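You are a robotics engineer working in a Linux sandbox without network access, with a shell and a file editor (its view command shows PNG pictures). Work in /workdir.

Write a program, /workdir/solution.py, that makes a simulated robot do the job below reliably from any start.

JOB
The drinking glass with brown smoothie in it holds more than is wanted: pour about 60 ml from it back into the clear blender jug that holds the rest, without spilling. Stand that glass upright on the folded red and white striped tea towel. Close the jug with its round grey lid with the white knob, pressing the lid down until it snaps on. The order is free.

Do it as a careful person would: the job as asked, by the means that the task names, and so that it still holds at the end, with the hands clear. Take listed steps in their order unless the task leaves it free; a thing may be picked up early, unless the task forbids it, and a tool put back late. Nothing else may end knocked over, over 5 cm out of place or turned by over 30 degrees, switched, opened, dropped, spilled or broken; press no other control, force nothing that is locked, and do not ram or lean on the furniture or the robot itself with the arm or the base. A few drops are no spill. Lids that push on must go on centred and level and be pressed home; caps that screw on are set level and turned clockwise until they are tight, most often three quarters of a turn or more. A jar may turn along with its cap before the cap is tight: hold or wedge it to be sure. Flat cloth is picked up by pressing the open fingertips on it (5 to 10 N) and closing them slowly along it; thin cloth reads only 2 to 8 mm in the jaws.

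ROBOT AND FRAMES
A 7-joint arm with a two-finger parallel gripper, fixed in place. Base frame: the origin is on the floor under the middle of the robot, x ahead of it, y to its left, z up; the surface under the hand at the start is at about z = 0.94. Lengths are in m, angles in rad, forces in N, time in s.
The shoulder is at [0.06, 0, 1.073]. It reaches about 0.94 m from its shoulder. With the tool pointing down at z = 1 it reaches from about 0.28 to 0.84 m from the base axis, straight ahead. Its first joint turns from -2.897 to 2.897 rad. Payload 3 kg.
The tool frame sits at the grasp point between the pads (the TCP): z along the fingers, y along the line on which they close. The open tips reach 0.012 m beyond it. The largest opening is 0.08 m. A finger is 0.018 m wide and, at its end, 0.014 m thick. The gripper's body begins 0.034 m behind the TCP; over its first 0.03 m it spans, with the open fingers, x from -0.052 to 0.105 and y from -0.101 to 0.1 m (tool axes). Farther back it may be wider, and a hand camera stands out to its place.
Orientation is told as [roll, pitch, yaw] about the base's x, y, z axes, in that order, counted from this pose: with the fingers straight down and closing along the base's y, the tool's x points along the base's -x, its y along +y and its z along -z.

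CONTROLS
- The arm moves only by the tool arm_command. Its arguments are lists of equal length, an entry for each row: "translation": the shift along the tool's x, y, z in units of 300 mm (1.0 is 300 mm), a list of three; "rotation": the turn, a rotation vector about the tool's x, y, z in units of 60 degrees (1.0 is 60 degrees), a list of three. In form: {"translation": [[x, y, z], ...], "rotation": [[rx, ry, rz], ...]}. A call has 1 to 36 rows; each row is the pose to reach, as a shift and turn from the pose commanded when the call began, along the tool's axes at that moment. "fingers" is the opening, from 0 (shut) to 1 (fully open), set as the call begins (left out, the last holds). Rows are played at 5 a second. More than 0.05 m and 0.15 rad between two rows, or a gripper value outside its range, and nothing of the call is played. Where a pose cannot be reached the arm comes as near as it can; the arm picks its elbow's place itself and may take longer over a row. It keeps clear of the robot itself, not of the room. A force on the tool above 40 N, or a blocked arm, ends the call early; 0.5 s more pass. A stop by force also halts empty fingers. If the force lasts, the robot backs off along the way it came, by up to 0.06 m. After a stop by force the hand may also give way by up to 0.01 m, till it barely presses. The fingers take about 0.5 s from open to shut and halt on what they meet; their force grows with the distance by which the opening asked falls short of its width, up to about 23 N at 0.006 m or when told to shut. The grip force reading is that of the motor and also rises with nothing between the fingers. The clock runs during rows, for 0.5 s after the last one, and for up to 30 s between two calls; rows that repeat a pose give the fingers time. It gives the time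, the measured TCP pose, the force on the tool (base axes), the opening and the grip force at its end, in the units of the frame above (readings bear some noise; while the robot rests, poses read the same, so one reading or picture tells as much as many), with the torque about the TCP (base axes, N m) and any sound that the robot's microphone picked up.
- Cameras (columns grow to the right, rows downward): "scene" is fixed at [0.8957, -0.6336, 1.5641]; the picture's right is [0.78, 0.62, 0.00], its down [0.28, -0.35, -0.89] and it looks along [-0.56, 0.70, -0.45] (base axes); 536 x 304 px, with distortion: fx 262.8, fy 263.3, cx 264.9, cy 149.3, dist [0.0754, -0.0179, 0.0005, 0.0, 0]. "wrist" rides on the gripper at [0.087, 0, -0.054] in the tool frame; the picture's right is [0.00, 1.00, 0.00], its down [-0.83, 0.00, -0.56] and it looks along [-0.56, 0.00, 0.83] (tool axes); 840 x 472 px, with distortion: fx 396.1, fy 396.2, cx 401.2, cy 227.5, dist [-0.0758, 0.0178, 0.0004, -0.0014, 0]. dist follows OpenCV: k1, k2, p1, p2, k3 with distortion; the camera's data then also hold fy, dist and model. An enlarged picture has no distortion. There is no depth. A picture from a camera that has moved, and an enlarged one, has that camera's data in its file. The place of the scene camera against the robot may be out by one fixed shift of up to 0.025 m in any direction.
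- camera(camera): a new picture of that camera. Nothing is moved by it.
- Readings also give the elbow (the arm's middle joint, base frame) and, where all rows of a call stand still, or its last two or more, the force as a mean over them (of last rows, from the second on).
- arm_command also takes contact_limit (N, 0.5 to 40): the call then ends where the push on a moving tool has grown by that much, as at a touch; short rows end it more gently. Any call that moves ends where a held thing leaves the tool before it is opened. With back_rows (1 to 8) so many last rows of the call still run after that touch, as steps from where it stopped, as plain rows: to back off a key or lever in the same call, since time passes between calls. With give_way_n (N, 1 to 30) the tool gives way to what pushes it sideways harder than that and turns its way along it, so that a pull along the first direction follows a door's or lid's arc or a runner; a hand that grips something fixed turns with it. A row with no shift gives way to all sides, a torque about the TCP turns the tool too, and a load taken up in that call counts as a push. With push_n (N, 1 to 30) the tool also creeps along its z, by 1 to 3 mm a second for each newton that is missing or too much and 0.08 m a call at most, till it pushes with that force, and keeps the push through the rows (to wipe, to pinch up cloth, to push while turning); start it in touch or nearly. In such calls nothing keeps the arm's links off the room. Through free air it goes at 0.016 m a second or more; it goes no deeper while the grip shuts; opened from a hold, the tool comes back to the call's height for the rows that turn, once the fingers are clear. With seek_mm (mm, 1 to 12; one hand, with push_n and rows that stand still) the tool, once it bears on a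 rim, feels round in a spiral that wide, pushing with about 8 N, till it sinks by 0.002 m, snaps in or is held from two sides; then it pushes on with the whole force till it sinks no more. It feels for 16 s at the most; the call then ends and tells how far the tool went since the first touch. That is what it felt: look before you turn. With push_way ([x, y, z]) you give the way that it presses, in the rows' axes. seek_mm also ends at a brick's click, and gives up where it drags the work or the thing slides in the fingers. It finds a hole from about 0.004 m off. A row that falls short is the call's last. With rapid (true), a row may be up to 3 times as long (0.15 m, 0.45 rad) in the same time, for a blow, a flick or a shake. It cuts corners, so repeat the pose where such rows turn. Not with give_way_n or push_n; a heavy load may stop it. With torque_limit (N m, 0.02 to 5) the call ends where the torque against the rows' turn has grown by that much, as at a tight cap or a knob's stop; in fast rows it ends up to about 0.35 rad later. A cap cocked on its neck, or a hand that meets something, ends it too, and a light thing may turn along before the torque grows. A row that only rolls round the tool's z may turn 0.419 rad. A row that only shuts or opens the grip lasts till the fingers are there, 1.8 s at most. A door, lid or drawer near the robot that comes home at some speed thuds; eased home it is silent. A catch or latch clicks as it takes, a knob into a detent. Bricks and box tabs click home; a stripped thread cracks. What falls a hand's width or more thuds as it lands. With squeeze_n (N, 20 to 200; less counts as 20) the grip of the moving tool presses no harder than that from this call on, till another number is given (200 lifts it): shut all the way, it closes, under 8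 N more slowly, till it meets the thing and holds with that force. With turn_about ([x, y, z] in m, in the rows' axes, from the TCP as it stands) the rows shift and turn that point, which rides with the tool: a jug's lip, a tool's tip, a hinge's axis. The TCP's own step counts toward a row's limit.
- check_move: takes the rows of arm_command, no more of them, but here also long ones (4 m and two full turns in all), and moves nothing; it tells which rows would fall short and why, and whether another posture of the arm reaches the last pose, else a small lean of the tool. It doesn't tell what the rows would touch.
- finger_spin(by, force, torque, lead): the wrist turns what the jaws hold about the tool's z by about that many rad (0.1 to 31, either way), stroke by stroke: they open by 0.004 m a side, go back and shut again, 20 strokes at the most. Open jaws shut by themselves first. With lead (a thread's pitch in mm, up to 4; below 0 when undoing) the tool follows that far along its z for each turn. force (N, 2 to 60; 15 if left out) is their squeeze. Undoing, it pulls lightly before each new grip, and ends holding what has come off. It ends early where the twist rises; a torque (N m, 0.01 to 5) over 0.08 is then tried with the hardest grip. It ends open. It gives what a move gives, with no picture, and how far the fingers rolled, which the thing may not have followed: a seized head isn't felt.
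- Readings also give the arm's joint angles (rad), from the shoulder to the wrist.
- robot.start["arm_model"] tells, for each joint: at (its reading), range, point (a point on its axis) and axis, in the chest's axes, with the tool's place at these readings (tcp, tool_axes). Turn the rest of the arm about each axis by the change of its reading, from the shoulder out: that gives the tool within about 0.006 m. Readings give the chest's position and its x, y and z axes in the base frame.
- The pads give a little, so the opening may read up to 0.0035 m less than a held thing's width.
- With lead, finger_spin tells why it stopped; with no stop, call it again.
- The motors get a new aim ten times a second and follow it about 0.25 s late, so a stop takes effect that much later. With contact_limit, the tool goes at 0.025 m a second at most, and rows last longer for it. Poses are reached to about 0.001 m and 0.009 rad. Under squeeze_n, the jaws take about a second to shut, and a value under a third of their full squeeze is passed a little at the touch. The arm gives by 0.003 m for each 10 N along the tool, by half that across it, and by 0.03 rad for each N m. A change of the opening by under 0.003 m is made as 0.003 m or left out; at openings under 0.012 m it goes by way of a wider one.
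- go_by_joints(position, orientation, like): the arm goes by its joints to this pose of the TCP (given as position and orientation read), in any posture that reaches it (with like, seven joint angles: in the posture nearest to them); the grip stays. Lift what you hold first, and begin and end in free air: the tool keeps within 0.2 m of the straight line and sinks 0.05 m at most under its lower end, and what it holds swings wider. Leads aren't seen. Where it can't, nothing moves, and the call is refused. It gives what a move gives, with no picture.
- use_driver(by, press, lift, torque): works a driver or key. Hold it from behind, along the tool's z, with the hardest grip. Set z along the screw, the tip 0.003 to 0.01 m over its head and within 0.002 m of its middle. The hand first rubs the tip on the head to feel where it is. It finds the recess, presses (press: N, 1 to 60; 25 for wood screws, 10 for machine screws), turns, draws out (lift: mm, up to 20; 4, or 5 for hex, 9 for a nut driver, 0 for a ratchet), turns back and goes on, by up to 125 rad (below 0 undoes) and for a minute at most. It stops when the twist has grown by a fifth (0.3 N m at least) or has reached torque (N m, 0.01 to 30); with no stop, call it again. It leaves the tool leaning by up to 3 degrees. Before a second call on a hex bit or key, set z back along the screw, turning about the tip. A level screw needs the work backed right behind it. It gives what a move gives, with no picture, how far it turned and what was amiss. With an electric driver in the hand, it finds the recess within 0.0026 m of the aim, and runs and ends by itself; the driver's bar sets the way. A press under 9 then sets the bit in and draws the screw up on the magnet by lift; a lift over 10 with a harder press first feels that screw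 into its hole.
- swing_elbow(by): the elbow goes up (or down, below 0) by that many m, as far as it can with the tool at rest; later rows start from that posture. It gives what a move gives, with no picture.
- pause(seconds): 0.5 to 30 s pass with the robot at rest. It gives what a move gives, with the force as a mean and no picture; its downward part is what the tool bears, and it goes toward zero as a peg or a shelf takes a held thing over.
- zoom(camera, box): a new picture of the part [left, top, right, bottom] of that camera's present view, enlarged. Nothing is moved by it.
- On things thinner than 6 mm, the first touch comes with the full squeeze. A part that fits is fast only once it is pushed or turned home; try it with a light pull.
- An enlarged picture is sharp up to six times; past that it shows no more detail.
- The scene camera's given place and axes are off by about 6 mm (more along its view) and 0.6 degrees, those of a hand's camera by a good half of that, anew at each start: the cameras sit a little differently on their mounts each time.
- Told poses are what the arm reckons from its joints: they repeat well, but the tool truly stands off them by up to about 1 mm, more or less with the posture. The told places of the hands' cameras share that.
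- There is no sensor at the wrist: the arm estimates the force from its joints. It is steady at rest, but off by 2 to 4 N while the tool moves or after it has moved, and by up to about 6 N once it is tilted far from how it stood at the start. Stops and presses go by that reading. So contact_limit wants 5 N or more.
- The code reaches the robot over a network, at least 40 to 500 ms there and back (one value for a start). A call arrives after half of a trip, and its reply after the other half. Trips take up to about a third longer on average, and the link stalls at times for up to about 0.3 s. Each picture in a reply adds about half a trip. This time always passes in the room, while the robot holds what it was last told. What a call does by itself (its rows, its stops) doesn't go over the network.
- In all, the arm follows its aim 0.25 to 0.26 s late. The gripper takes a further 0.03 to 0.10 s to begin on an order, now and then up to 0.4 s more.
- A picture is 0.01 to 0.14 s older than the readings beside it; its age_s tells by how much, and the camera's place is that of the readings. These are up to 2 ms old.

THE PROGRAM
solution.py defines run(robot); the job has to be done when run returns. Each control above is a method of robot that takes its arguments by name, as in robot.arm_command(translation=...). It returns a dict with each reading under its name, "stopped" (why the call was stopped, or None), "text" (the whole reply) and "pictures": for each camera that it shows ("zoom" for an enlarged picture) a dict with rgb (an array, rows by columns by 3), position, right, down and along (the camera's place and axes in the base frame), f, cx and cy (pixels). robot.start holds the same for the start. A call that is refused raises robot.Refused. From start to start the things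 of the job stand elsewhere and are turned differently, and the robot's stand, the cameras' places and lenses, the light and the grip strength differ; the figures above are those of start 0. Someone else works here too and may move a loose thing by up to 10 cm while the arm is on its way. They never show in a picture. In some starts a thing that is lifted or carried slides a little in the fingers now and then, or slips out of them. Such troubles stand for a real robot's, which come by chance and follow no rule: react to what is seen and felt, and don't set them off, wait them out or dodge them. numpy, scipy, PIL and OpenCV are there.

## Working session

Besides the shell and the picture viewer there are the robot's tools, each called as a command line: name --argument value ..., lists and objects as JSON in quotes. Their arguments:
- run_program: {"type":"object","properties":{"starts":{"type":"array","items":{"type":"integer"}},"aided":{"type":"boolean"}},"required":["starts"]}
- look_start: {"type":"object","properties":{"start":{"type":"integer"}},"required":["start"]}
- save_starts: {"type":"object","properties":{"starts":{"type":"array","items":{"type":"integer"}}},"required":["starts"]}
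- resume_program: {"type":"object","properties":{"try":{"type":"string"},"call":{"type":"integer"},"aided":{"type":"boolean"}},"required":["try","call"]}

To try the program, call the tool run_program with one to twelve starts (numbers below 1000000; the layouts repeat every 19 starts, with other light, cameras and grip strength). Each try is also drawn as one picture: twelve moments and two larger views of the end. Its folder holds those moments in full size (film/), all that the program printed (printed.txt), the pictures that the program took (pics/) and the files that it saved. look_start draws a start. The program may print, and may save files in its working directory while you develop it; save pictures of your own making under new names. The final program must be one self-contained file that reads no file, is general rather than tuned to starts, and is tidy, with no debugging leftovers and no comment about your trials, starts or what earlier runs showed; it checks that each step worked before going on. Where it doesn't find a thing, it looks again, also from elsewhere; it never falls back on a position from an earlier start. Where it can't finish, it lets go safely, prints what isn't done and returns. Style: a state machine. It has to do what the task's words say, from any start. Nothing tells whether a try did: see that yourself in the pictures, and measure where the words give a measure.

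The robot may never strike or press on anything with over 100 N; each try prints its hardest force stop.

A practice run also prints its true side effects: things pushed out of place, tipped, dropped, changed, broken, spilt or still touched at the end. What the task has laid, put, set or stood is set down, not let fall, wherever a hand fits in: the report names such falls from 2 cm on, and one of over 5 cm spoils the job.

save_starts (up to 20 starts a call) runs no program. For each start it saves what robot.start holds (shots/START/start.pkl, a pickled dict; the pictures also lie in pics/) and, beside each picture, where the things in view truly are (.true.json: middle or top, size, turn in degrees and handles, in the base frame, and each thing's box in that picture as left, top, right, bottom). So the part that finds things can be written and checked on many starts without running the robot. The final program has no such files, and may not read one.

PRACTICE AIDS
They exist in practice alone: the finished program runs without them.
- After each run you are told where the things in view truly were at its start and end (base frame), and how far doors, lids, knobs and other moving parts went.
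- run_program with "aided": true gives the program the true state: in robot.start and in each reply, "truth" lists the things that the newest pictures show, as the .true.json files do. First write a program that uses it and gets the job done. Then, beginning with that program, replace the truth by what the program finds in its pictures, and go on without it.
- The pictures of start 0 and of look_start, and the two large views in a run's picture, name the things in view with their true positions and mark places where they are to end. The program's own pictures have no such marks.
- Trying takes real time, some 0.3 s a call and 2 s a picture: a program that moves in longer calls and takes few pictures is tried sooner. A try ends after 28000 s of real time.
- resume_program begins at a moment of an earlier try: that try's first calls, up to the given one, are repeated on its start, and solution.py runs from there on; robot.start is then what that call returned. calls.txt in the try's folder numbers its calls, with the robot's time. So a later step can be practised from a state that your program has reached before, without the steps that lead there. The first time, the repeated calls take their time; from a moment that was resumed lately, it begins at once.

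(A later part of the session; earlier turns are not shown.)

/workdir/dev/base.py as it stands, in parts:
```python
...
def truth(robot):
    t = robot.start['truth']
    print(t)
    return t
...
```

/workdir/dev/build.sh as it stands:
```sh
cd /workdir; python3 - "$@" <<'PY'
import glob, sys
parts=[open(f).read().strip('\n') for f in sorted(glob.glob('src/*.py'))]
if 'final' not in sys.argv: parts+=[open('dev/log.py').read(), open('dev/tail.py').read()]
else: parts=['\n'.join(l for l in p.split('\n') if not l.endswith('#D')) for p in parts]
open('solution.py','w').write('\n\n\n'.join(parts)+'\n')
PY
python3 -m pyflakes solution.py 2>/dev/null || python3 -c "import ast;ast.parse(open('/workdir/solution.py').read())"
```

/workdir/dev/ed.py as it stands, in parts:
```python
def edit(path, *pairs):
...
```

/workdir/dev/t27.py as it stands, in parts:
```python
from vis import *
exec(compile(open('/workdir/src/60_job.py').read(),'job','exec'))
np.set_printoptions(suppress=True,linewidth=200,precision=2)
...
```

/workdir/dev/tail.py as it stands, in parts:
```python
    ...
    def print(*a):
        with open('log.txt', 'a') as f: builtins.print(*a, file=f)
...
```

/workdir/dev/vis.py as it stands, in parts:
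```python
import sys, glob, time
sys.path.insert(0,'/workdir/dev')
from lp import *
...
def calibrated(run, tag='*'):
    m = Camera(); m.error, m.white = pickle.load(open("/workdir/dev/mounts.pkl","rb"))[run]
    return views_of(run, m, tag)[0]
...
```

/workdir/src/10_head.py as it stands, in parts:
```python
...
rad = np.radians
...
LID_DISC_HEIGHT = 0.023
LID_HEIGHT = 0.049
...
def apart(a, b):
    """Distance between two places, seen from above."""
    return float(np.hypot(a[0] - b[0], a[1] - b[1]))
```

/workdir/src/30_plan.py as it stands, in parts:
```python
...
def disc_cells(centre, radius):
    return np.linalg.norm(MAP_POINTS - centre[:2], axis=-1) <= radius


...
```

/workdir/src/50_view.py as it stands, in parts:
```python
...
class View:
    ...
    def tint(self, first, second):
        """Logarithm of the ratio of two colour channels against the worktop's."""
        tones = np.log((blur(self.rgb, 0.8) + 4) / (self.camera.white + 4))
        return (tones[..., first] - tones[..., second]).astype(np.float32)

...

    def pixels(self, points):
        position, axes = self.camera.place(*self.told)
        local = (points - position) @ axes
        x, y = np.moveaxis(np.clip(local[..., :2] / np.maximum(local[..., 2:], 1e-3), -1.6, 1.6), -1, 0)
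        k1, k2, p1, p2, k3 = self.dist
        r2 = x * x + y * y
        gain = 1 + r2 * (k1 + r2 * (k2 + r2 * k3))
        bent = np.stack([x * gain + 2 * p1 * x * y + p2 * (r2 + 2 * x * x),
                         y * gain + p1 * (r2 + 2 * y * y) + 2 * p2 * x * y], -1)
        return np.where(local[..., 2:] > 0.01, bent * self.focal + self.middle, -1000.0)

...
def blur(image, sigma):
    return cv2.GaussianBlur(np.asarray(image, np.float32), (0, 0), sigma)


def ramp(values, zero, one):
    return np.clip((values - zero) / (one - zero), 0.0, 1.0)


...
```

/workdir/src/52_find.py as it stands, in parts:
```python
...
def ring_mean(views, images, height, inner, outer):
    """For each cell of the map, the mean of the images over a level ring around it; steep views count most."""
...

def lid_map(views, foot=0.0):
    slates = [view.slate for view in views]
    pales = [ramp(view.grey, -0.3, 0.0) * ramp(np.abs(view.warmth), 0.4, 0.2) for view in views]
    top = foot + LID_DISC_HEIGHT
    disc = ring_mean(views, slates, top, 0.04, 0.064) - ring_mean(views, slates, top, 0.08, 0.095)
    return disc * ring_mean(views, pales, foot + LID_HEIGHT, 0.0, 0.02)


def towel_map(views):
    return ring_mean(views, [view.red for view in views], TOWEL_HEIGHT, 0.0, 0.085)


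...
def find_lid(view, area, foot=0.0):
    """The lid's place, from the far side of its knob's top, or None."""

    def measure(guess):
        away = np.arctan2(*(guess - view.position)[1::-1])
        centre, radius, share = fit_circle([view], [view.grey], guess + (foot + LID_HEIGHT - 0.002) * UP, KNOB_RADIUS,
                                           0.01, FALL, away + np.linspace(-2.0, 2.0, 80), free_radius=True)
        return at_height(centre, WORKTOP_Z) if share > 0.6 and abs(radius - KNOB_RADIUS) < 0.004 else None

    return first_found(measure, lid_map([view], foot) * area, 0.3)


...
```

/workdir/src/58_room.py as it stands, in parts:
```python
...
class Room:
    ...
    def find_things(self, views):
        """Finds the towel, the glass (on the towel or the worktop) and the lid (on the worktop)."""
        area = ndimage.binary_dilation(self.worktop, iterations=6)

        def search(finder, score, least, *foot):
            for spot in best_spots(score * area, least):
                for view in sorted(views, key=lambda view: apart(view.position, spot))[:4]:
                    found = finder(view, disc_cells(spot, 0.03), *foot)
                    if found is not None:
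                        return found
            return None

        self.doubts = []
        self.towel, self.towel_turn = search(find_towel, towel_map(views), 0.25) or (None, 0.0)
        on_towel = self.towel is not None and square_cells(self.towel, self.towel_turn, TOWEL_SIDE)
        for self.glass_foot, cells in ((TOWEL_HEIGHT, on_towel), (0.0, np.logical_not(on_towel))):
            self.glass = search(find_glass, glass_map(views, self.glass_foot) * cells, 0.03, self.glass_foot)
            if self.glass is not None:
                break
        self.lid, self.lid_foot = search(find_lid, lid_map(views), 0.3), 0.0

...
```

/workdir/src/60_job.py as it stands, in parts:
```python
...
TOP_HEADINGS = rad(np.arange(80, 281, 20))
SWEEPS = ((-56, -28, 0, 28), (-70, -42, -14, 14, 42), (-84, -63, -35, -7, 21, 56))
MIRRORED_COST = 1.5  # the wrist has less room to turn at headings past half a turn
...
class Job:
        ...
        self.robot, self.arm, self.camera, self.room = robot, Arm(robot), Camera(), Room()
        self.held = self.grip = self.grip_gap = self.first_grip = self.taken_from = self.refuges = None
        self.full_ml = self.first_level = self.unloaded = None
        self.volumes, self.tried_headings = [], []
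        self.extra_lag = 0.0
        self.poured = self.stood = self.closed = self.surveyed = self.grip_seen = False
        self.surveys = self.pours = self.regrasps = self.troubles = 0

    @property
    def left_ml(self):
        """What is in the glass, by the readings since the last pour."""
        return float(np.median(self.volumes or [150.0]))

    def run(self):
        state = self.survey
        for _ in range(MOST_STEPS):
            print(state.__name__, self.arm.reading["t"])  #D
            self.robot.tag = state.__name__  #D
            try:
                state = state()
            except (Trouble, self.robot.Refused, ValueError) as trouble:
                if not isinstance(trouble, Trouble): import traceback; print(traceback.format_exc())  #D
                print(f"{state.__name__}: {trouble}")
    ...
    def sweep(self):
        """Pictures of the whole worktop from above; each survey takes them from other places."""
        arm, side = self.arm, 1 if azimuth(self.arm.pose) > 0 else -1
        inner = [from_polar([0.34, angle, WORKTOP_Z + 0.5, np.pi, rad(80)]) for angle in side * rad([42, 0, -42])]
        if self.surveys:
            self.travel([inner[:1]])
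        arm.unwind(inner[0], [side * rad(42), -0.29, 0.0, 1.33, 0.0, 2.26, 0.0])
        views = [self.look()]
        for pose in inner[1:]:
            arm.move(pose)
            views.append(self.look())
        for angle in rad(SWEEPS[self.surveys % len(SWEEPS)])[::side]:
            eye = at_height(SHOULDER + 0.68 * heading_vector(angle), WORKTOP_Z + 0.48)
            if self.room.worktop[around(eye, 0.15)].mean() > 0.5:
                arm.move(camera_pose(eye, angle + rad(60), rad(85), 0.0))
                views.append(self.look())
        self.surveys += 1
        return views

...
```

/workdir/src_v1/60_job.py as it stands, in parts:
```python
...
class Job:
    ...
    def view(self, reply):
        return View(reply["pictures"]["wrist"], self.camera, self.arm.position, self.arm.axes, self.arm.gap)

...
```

View /workdir/pics/a.png

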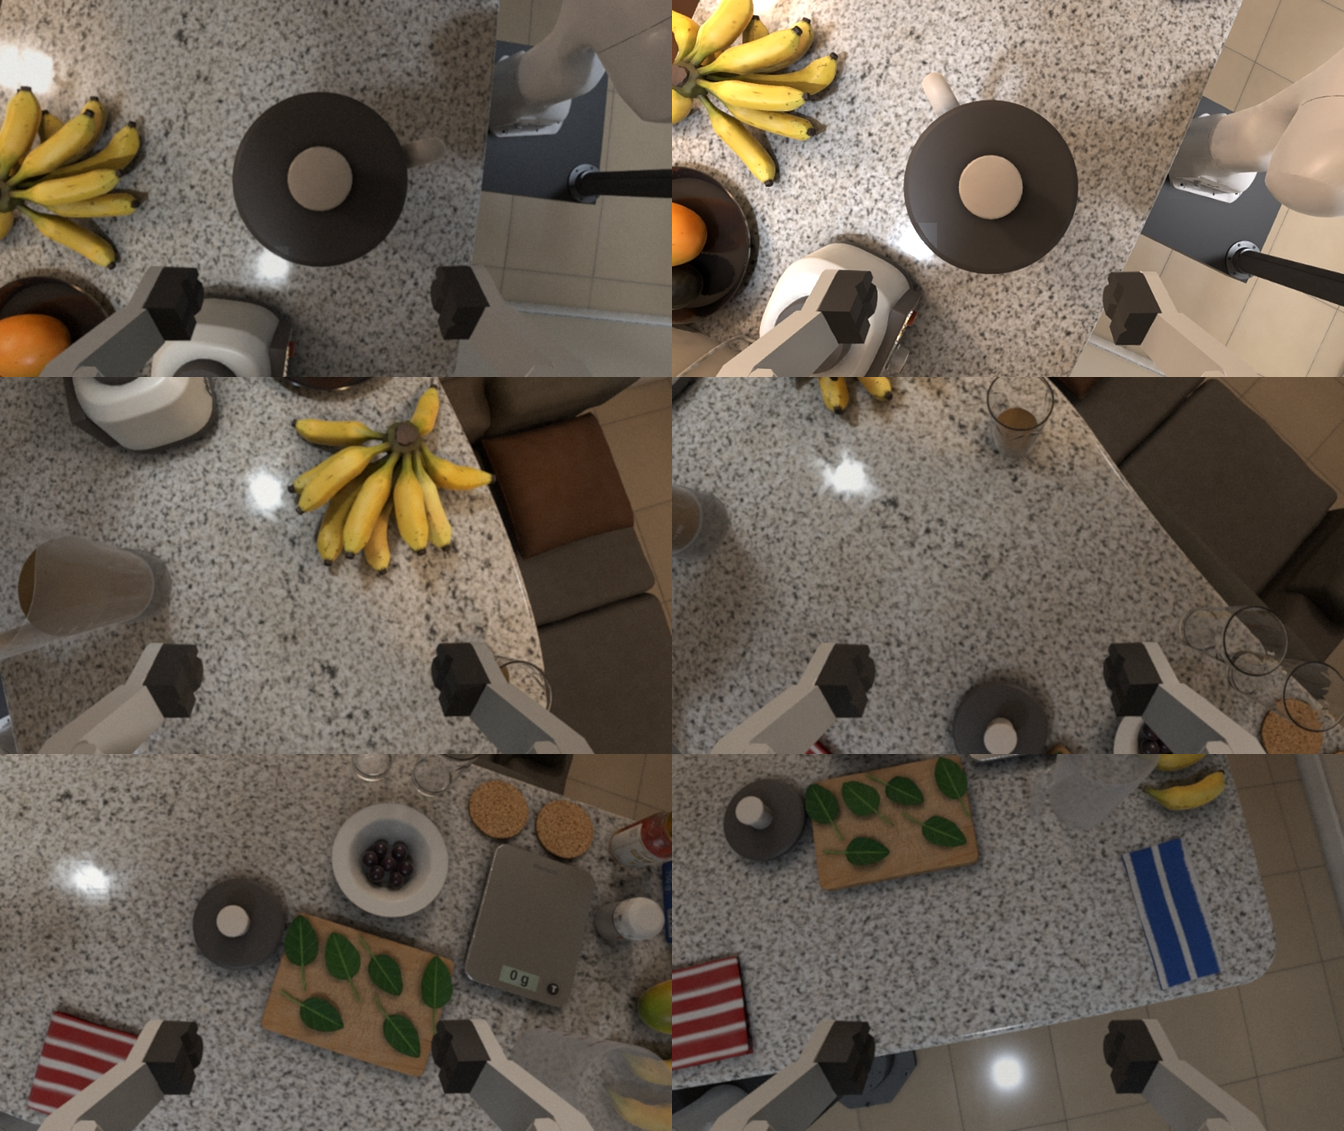

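```bash
cd /workdir && cat > dev/t29.py <<'EOF'
# lid map scores: at the true lid and the best elsewhere
from vis import *
np.set_printoptions(suppress=True,linewidth=200,precision=1)
for run in sys.argv[1:]:
    vs=calibrated(run); out=[]; sv=[v for v in vs if v.tag=='survey'][:7]
    P=[np.array(v.truth['blender lid']['centre']) for v in vs if 'blender lid' in v.truth]
    c=P[0]; m=blur(lid_map(sv),1.0); s='%s sweep %.2f other %.2f |'%(run,m[disc_cells(c,0.012)].max(),m[~disc_cells(c,0.05)].max())
    n=0
    for v in vs:
        if v.tag in('take_lid','inspect') and v.gap>0.07 and 'blender lid' in v.truth:
            c=np.array(v.truth['blender lid']['centre']); foot=0.235 if c[2]>1.1 else 0.0; u=v.pixels(c)
            if not (60<u[0]<780 and 40<u[1]<430): continue
            m=blur(lid_map([v],foot),1.0); f=find_lid(v,disc_cells(c,0.14),foot)
            s+=' %s %.2f/%.2f %s'%('J' if foot else 'T',m[disc_cells(c,0.012)].max(),m[~disc_cells(c,0.05)].max(),'NONE' if f is None else '%.1f'%(apart(f,c)*1000)); n+=1
            if n>4: break
    print(s,flush=True)
EOF
cd dev; python3 cal.py 017_start47 017_start49 017_start52 017_start53 017_start54; R="014_start44 014_start43 015_start38 015_start40 015_start45 016_start48 016_start50 016_start51 017_start47 017_start49 017_start52 017_start53 017_start54"; python3 t29.py $R; cat > /tmp/e7.py <<'EOF'
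import sys; sys.path.insert(0,'/workdir/dev')
from ed import edit
edit('src/50_view.py', (('''    @property
    def slate''', "    def pixels"), '''    @property
    def neutral(self):
        """From 0 to 1: how much each pixel looks like something grey or white, in any of the room's lights."""
        warmth = self.warmth
        return ramp(np.abs(warmth), 0.75, 0.55) * ramp(np.abs(self.tint(0, 1) - 0.5 * warmth), 0.2, 0.1)

'''))
edit('src/52_find.py', (("def lid_map", "def towel_map"), '''def lid_map(views, foot=0.0):
    """Dark grey discs with a lighter knob in the middle."""
    greys, neutrals = [view.grey for view in views], [view.neutral for view in views]
    slates = [ramp(blur(grey, 1.0), -0.25, -0.5) * neutral for grey, neutral in zip(greys, neutrals)]
    disc, knob, beyond = (foot + LID_DISC_HEIGHT, 0.04, 0.064), (foot + LID_HEIGHT, 0.0, 0.018), (foot + LID_DISC_HEIGHT, 0.08, 0.095)
    contrast = ring_mean(views, greys, *knob) - ring_mean(views, greys, *disc)
    outline = ring_mean(views, slates, *disc) - 0.5 * ring_mean(views, slates, *beyond)
    return outline * ramp(contrast, 0.2, 0.8) * ring_mean(views, neutrals, *knob)


'''))
edit('src/60_job.py', ("SWEEPS = ((-56, -28, 0, 28), (-70, -42, -14, 14, 42), (-84, -63, -35, -7, 21, 56))", "SWEEP = rad(np.arange(-84, 43, 21))"),
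 ("for angle in rad(SWEEPS[self.surveys % len(SWEEPS)])[::side]:", "for angle in SWEEP[::side] + rad(7) * (self.surveys % 3):"))
EOF
python3 /tmp/e7.py; echo; python3 t29.py $R
```

```text
014_start44 sweep 0.67 other 0.35 | T 0.77/0.22 0.7 T 0.71/0.17 0.7
014_start43 sweep 0.61 other 0.25 | T 0.73/0.22 2.0 T 0.45/0.07 2.1
015_start38 sweep 0.67 other 0.29 | T 0.75/0.15 0.5 T 0.73/0.20 0.6 J 0.62/0.19 0.2
015_start40 sweep 0.64 other 0.36 | T 0.77/0.20 1.3 T 0.73/0.21 0.9 J 0.58/0.19 0.5
015_start45 sweep 0.65 other 0.31 | T 0.72/0.20 1.0 T 0.73/0.20 0.6 J 0.40/0.12 0.5
016_start48 sweep 0.67 other 0.16 | T 0.79/0.23 1.3 T 0.73/0.13 1.4 J 0.61/0.13 1.0
016_start50 sweep 0.66 other 0.31 | T 0.70/0.22 1.9 T 0.63/0.12 2.3 J 0.64/0.18 2.1
016_start51 sweep 0.62 other 0.22 | T 0.70/0.17 2.3 T 0.33/0.12 2.8 J 0.37/0.18 0.7
017_start47 sweep 0.73 other 0.24 | T 0.77/0.36 0.9 T 0.72/0.27 1.0 T 0.80/0.20 0.4 T 0.73/0.13 0.4 T 0.78/0.34 0.7
017_start49 sweep 0.65 other 0.27 | T 0.64/0.24 0.6 T 0.35/0.06 1.1 J 0.17/0.17 NONE J 0.51/0.15 0.8
017_start52 sweep 0.61 other 0.22 | T 0.73/0.24 0.3 T 0.42/0.11 0.1 J 0.37/0.18 0.7
017_start53 sweep 0.64 other 0.20 | T 0.77/0.21 0.3 T 0.71/0.30 0.4
017_start54 sweep 0.62 other 0.22 | T 0.75/0.32 1.7 T 0.49/0.09 2.2 J 0.24/0.29 NONE J 0.49/0.21 2.5

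014_start44 sweep 0.84 other 0.36 | T 0.90/0.45 0.7 T 0.85/0.30 0.7
014_start43 sweep 0.81 other 0.42 | T 0.86/0.37 2.0 T 0.70/0.33 2.1
015_start38 sweep 0.84 other 0.36 | T 0.89/0.33 0.5 T 0.86/0.35 0.6 J 0.70/0.17 0.2
015_start40 sweep 0.83 other 0.38 | T 0.90/0.35 1.3 T 0.85/0.21 0.9 J 0.66/0.28 0.5
015_start45 sweep 0.83 other 0.35 | T 0.87/0.44 1.0 T 0.85/0.26 0.6 J 0.51/0.45 0.5
016_start48 sweep 0.84 other 0.52 | T 0.91/0.34 1.3 T 0.78/0.18 1.4 J 0.72/0.21 1.0
016_start50 sweep 0.84 other 0.37 | T 0.85/0.42 1.9 T 0.75/0.20 2.3 J 0.73/0.14 2.1
016_start51 sweep 0.81 other 0.35 | T 0.85/0.35 2.3 T 0.68/0.33 2.8 J 0.82/0.26 0.7
017_start47 sweep 0.86 other 0.30 | T 0.90/0.38 0.9 T 0.84/0.29 1.0 T 0.92/0.23 0.4 T 0.78/0.17 0.4 T 0.90/0.36 0.7
017_start49 sweep 0.83 other 0.36 | T 0.83/0.33 0.6 T 0.70/0.21 1.1 J 0.71/0.26 1.1 J 0.75/0.22 0.8
017_start52 sweep 0.82 other 0.41 | T 0.91/0.41 0.3 T 0.75/0.23 0.1 J 0.82/0.24 0.7
017_start53 sweep 0.82 other 0.36 | T 0.89/0.42 0.3 T 0.83/0.48 0.4
017_start54 sweep 0.81 other 0.43 | T 0.89/0.34 1.7 T 0.76/0.23 2.2 J 0.72/0.30 0.6 J 0.74/0.27 2.5
```

```bash
cd /workdir && sed -i 's/lid_map(\[view\], foot) \* area, 0.3)/lid_map([view], foot) * area, 0.4)/' src/52_find.py && sed -i 's/search(find_lid, lid_map(views), 0.3)/search(find_lid, lid_map(views), 0.4)/' src/58_room.py && sh dev/build.sh
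```

```text
(no output)
```

run_program --starts '[46,47,53,55,56,57]'

```text
start 46: the program ran to its end; ended at 1074 s after 512 calls; force stops 0; side effects: none; picture: runs/018_start46/film.png
truly, at the start (base frame, m): patterned glass middle [0.721, -0.183, 0.997], turned -101.0 degrees; blender jug middle [0.596, 0.351, 1.063], turned 69.0 degrees; folded tea towel middle [0.515, 0.042, 0.948], turned 126.0 degrees
truly, at the end (base frame, m): patterned glass middle [0.514, 0.043, 1.013], turned -69.0 degrees; blender jug middle [0.596, 0.351, 1.063], turned 69.0 degrees; folded tea towel middle [0.516, 0.042, 0.948], turned 126.0 degrees; banana middle [0.775, 0.34, 1.024], turned -90.0 degrees; banana middle [0.804, 0.289, 1.026], turned -90.0 degrees; drive coupling middle [0.55, 0.575, 1.081], turned to 0.0 degrees (shut 0.0, open 360.0); banana middle [0.849, 0.274, 1.037], turned -90.0 degrees; banana middle [0.786, 0.297, 0.981], turned -90.0 degrees; banana middle [0.777, 0.37, 0.979], turned -90.0 degrees; banana crown middle [0.872, 0.365, 1.032], turned -90.0 degrees; banana middle [0.797, 0.425, 0.98], turned -90.0 degrees; banana middle [0.827, 0.272, 0.98], turned -90.0 degrees; blender base middle [0.547, 0.575, 1.005], turned -90.0 degrees; banana middle [0.886, 0.273, 1.007], turned -90.0 degrees; banana middle [0.868, 0.292, 0.975], turned -90.0 degrees; blender base plug middle [0.69, 0.738, 1.14], turned 0.0 degrees
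truly, parts that move: drive coupling turns from 0 (shut) to 360 (open) degrees: 0 at the start, 0 to 0 on the way, 0 at the end; blender speed dial turns from 0 (shut) to 135 (open) degrees: 0 at the start, 0 to 0 on the way, 0 at the end; pulse button slides from 0 (shut) to 4 (open) mm: -0 at the start, -0 to -0 on the way, -0 at the end

start 47: the program ran to its end; ended at 355 s after 198 calls; force stops 9, the hardest at 40 N; side effects: none; picture: runs/018_start47/film.png
truly, at the start (base frame, m): patterned glass middle [0.421, -0.563, 0.997], turned 20.0 degrees; blender jug middle [0.675, -0.154, 1.063], turned -42.0 degrees; folded tea towel middle [0.272, -0.148, 0.948], turned 53.0 degrees
truly, at the end (base frame, m): patterned glass middle [0.421, -0.563, 0.997], turned 20.0 degrees; blender jug middle [0.675, -0.154, 1.063], turned -42.0 degrees; folded tea towel middle [0.272, -0.148, 0.948], turned 53.0 degrees; kitchen light dimmer knob middle [0.446, 0.588, 1.243], turned to 270.0 degrees (shut 0.0, open 270.0); second light switch rocker middle [0.366, 0.673, 1.243], turned to 7.0 degrees (shut -7.0, open 7.0); drive coupling middle [0.795, 0.018, 1.081], turned to 0.0 degrees (shut 0.0, open 360.0)
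truly, parts that move: kitchen light dimmer knob turns from 0 (shut) to 270 (open) degrees: 270 at the start, 270 to 270 on the way, 270 at the end; drive coupling turns from 0 (shut) to 360 (open) degrees: 0 at the start, 0 to 0 on the way, 0 at the end; blender speed dial turns from 0 (shut) to 135 (open) degrees: 0 at the start, 0 to 0 on the way, 0 at the end; pulse button slides from 0 (shut) to 4 (open) mm: -0 at the start, -0 to -0 on the way, -0 at the end; second light switch rocker turns from -7 (shut) to 7 (open) degrees: 7 at the start, 7 to 7 on the way, 7 at the end; light switch rocker turns from -7 (shut) to 7 (open) degrees: 7 at the start, 7 to 7 on the way, 7 at the end

start 53: the program ran to its end; ended at 899 s after 410 calls; force stops 0; side effects: none; picture: runs/018_start53/film.png
truly, at the start (base frame, m): patterned glass middle [0.807, 0.081, 0.997], turned 114.0 degrees; blender jug middle [0.615, 0.381, 1.063], turned -101.0 degrees; folded tea towel middle [0.38, 0.096, 0.948], turned 58.0 degrees
truly, at the end (base frame, m): patterned glass middle [0.378, 0.097, 1.013], turned 155.0 degrees; blender jug middle [0.615, 0.381, 1.063], turned -101.0 degrees; folded tea towel middle [0.38, 0.096, 0.948], turned 58.0 degrees; banana middle [0.825, 0.39, 1.024], turned -90.0 degrees; banana middle [0.854, 0.339, 1.026], turned -90.0 degrees; drive coupling middle [0.6, 0.625, 1.081], turned to 0.0 degrees (shut 0.0, open 360.0); banana middle [0.836, 0.347, 0.981], turned -90.0 degrees; banana middle [0.899, 0.324, 1.037], turned -90.0 degrees; banana middle [0.827, 0.42, 0.979], turned -90.0 degrees; banana middle [0.877, 0.322, 0.98], turned -90.0 degrees; banana crown middle [0.922, 0.415, 1.032], turned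 -90.0 degrees; blender base middle [0.597, 0.625, 1.005], turned -90.0 degrees; banana middle [0.847, 0.475, 0.98], turned -90.0 degrees; banana middle [0.936, 0.323, 1.007], turned -90.0 degrees; banana middle [0.918, 0.342, 0.975], turned -90.0 degrees
truly, parts that move: drive coupling turns from 0 (shut) to 360 (open) degrees: 0 at the start, 0 to 0 on the way, 0 at the end; blender speed dial turns from 0 (shut) to 135 (open) degrees: 0 at the start, 0 to 0 on the way, 0 at the end; pulse button slides from 0 (shut) to 4 (open) mm: -0 at the start, -0 to -0 on the way, -0 at the end

start 55: the program ran to its end; ended at 238 s after 115 calls; force stops 0; side effects: none; picture: runs/018_start55/film.png
truly, at the start (base frame, m): patterned glass middle [0.835, 0.082, 0.997], turned 131.0 degrees; blender jug middle [0.364, 0.233, 1.063], turned -119.0 degrees; folded tea towel middle [0.389, -0.077, 0.948], turned 83.0 degrees
truly, at the end (base frame, m): patterned glass middle [0.391, -0.074, 1.013], turned 168.0 degrees; blender jug middle [0.364, 0.233, 1.063], turned -119.0 degrees; folded tea towel middle [0.389, -0.077, 0.948], turned 83.0 degrees; blender lid middle [0.353, 0.213, 1.199], turned 38.0 degrees
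truly, parts that move: drive coupling turns from 0 (shut) to 360 (open) degrees: 0 at the start, 0 to 0 on the way, 0 at the end; blender speed dial turns from 0 (shut) to 135 (open) degrees: 0 at the start, 0 to 0 on the way, 0 at the end; pulse button slides from 0 (shut) to 4 (open) mm: -0 at the start, -0 to -0 on the way, -0 at the end

start 56: the program ran to its end; ended at 235 s after 114 calls; force stops 0; side effects: none; picture: runs/018_start56/film.png
truly, at the start (base frame, m): patterned glass middle [0.866, -0.156, 0.997], turned -57.0 degrees; blender jug middle [0.541, 0.259, 1.063], turned 137.0 degrees; folded tea towel middle [0.565, -0.126, 0.948], turned -127.0 degrees
truly, at the end (base frame, m): patterned glass middle [0.568, -0.129, 1.013], turned -31.0 degrees; blender jug middle [0.541, 0.26, 1.063], turned 137.0 degrees; folded tea towel middle [0.565, -0.126, 0.948], turned -127.0 degrees; spinach leaf middle [0.568, -0.424, 0.959], turned 21.0 degrees
truly, parts that move: drive coupling turns from 0 (shut) to 360 (open) degrees: 0 at the start, 0 to 0 on the way, 0 at the end; pulse button slides from 0 (shut) to 4 (open) mm: -0 at the start, -0 to -0 on the way, -0 at the end; blender speed dial turns from 0 (shut) to 135 (open) degrees: 0 at the start, 0 to 0 on the way, 0 at the end

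start 57: the program ran to its end; ended at 227 s after 116 calls; force stops 0; side effects: none; picture: runs/018_start57/film.png
truly, at the start (base frame, m): patterned glass middle [0.73, -0.153, 0.997], turned 69.0 degrees; blender jug middle [0.546, 0.227, 1.063], turned -81.0 degrees; folded tea towel middle [0.445, -0.024, 0.948], turned -146.0 degrees
truly, at the end (base frame, m): patterned glass middle [0.443, -0.028, 1.013], turned 137.0 degrees; blender jug middle [0.547, 0.226, 1.063], turned -81.0 degrees; folded tea towel middle [0.445, -0.024, 0.948], turned -146.0 degrees; blender lid middle [0.551, 0.203, 1.199], turned 40.0 degrees
truly, parts that move: drive coupling turns from 0 (shut) to 360 (open) degrees: 0 at the start, 0 to 0 on the way, 0 at the end; blender speed dial turns from 0 (shut) to 135 (open) degrees: 0 at the start, 0 to 0 on the way, 0 at the end; pulse button slides from 0 (shut) to 4 (open) mm: -0 at the start, -0 to -0 on the way, -0 at the end
```

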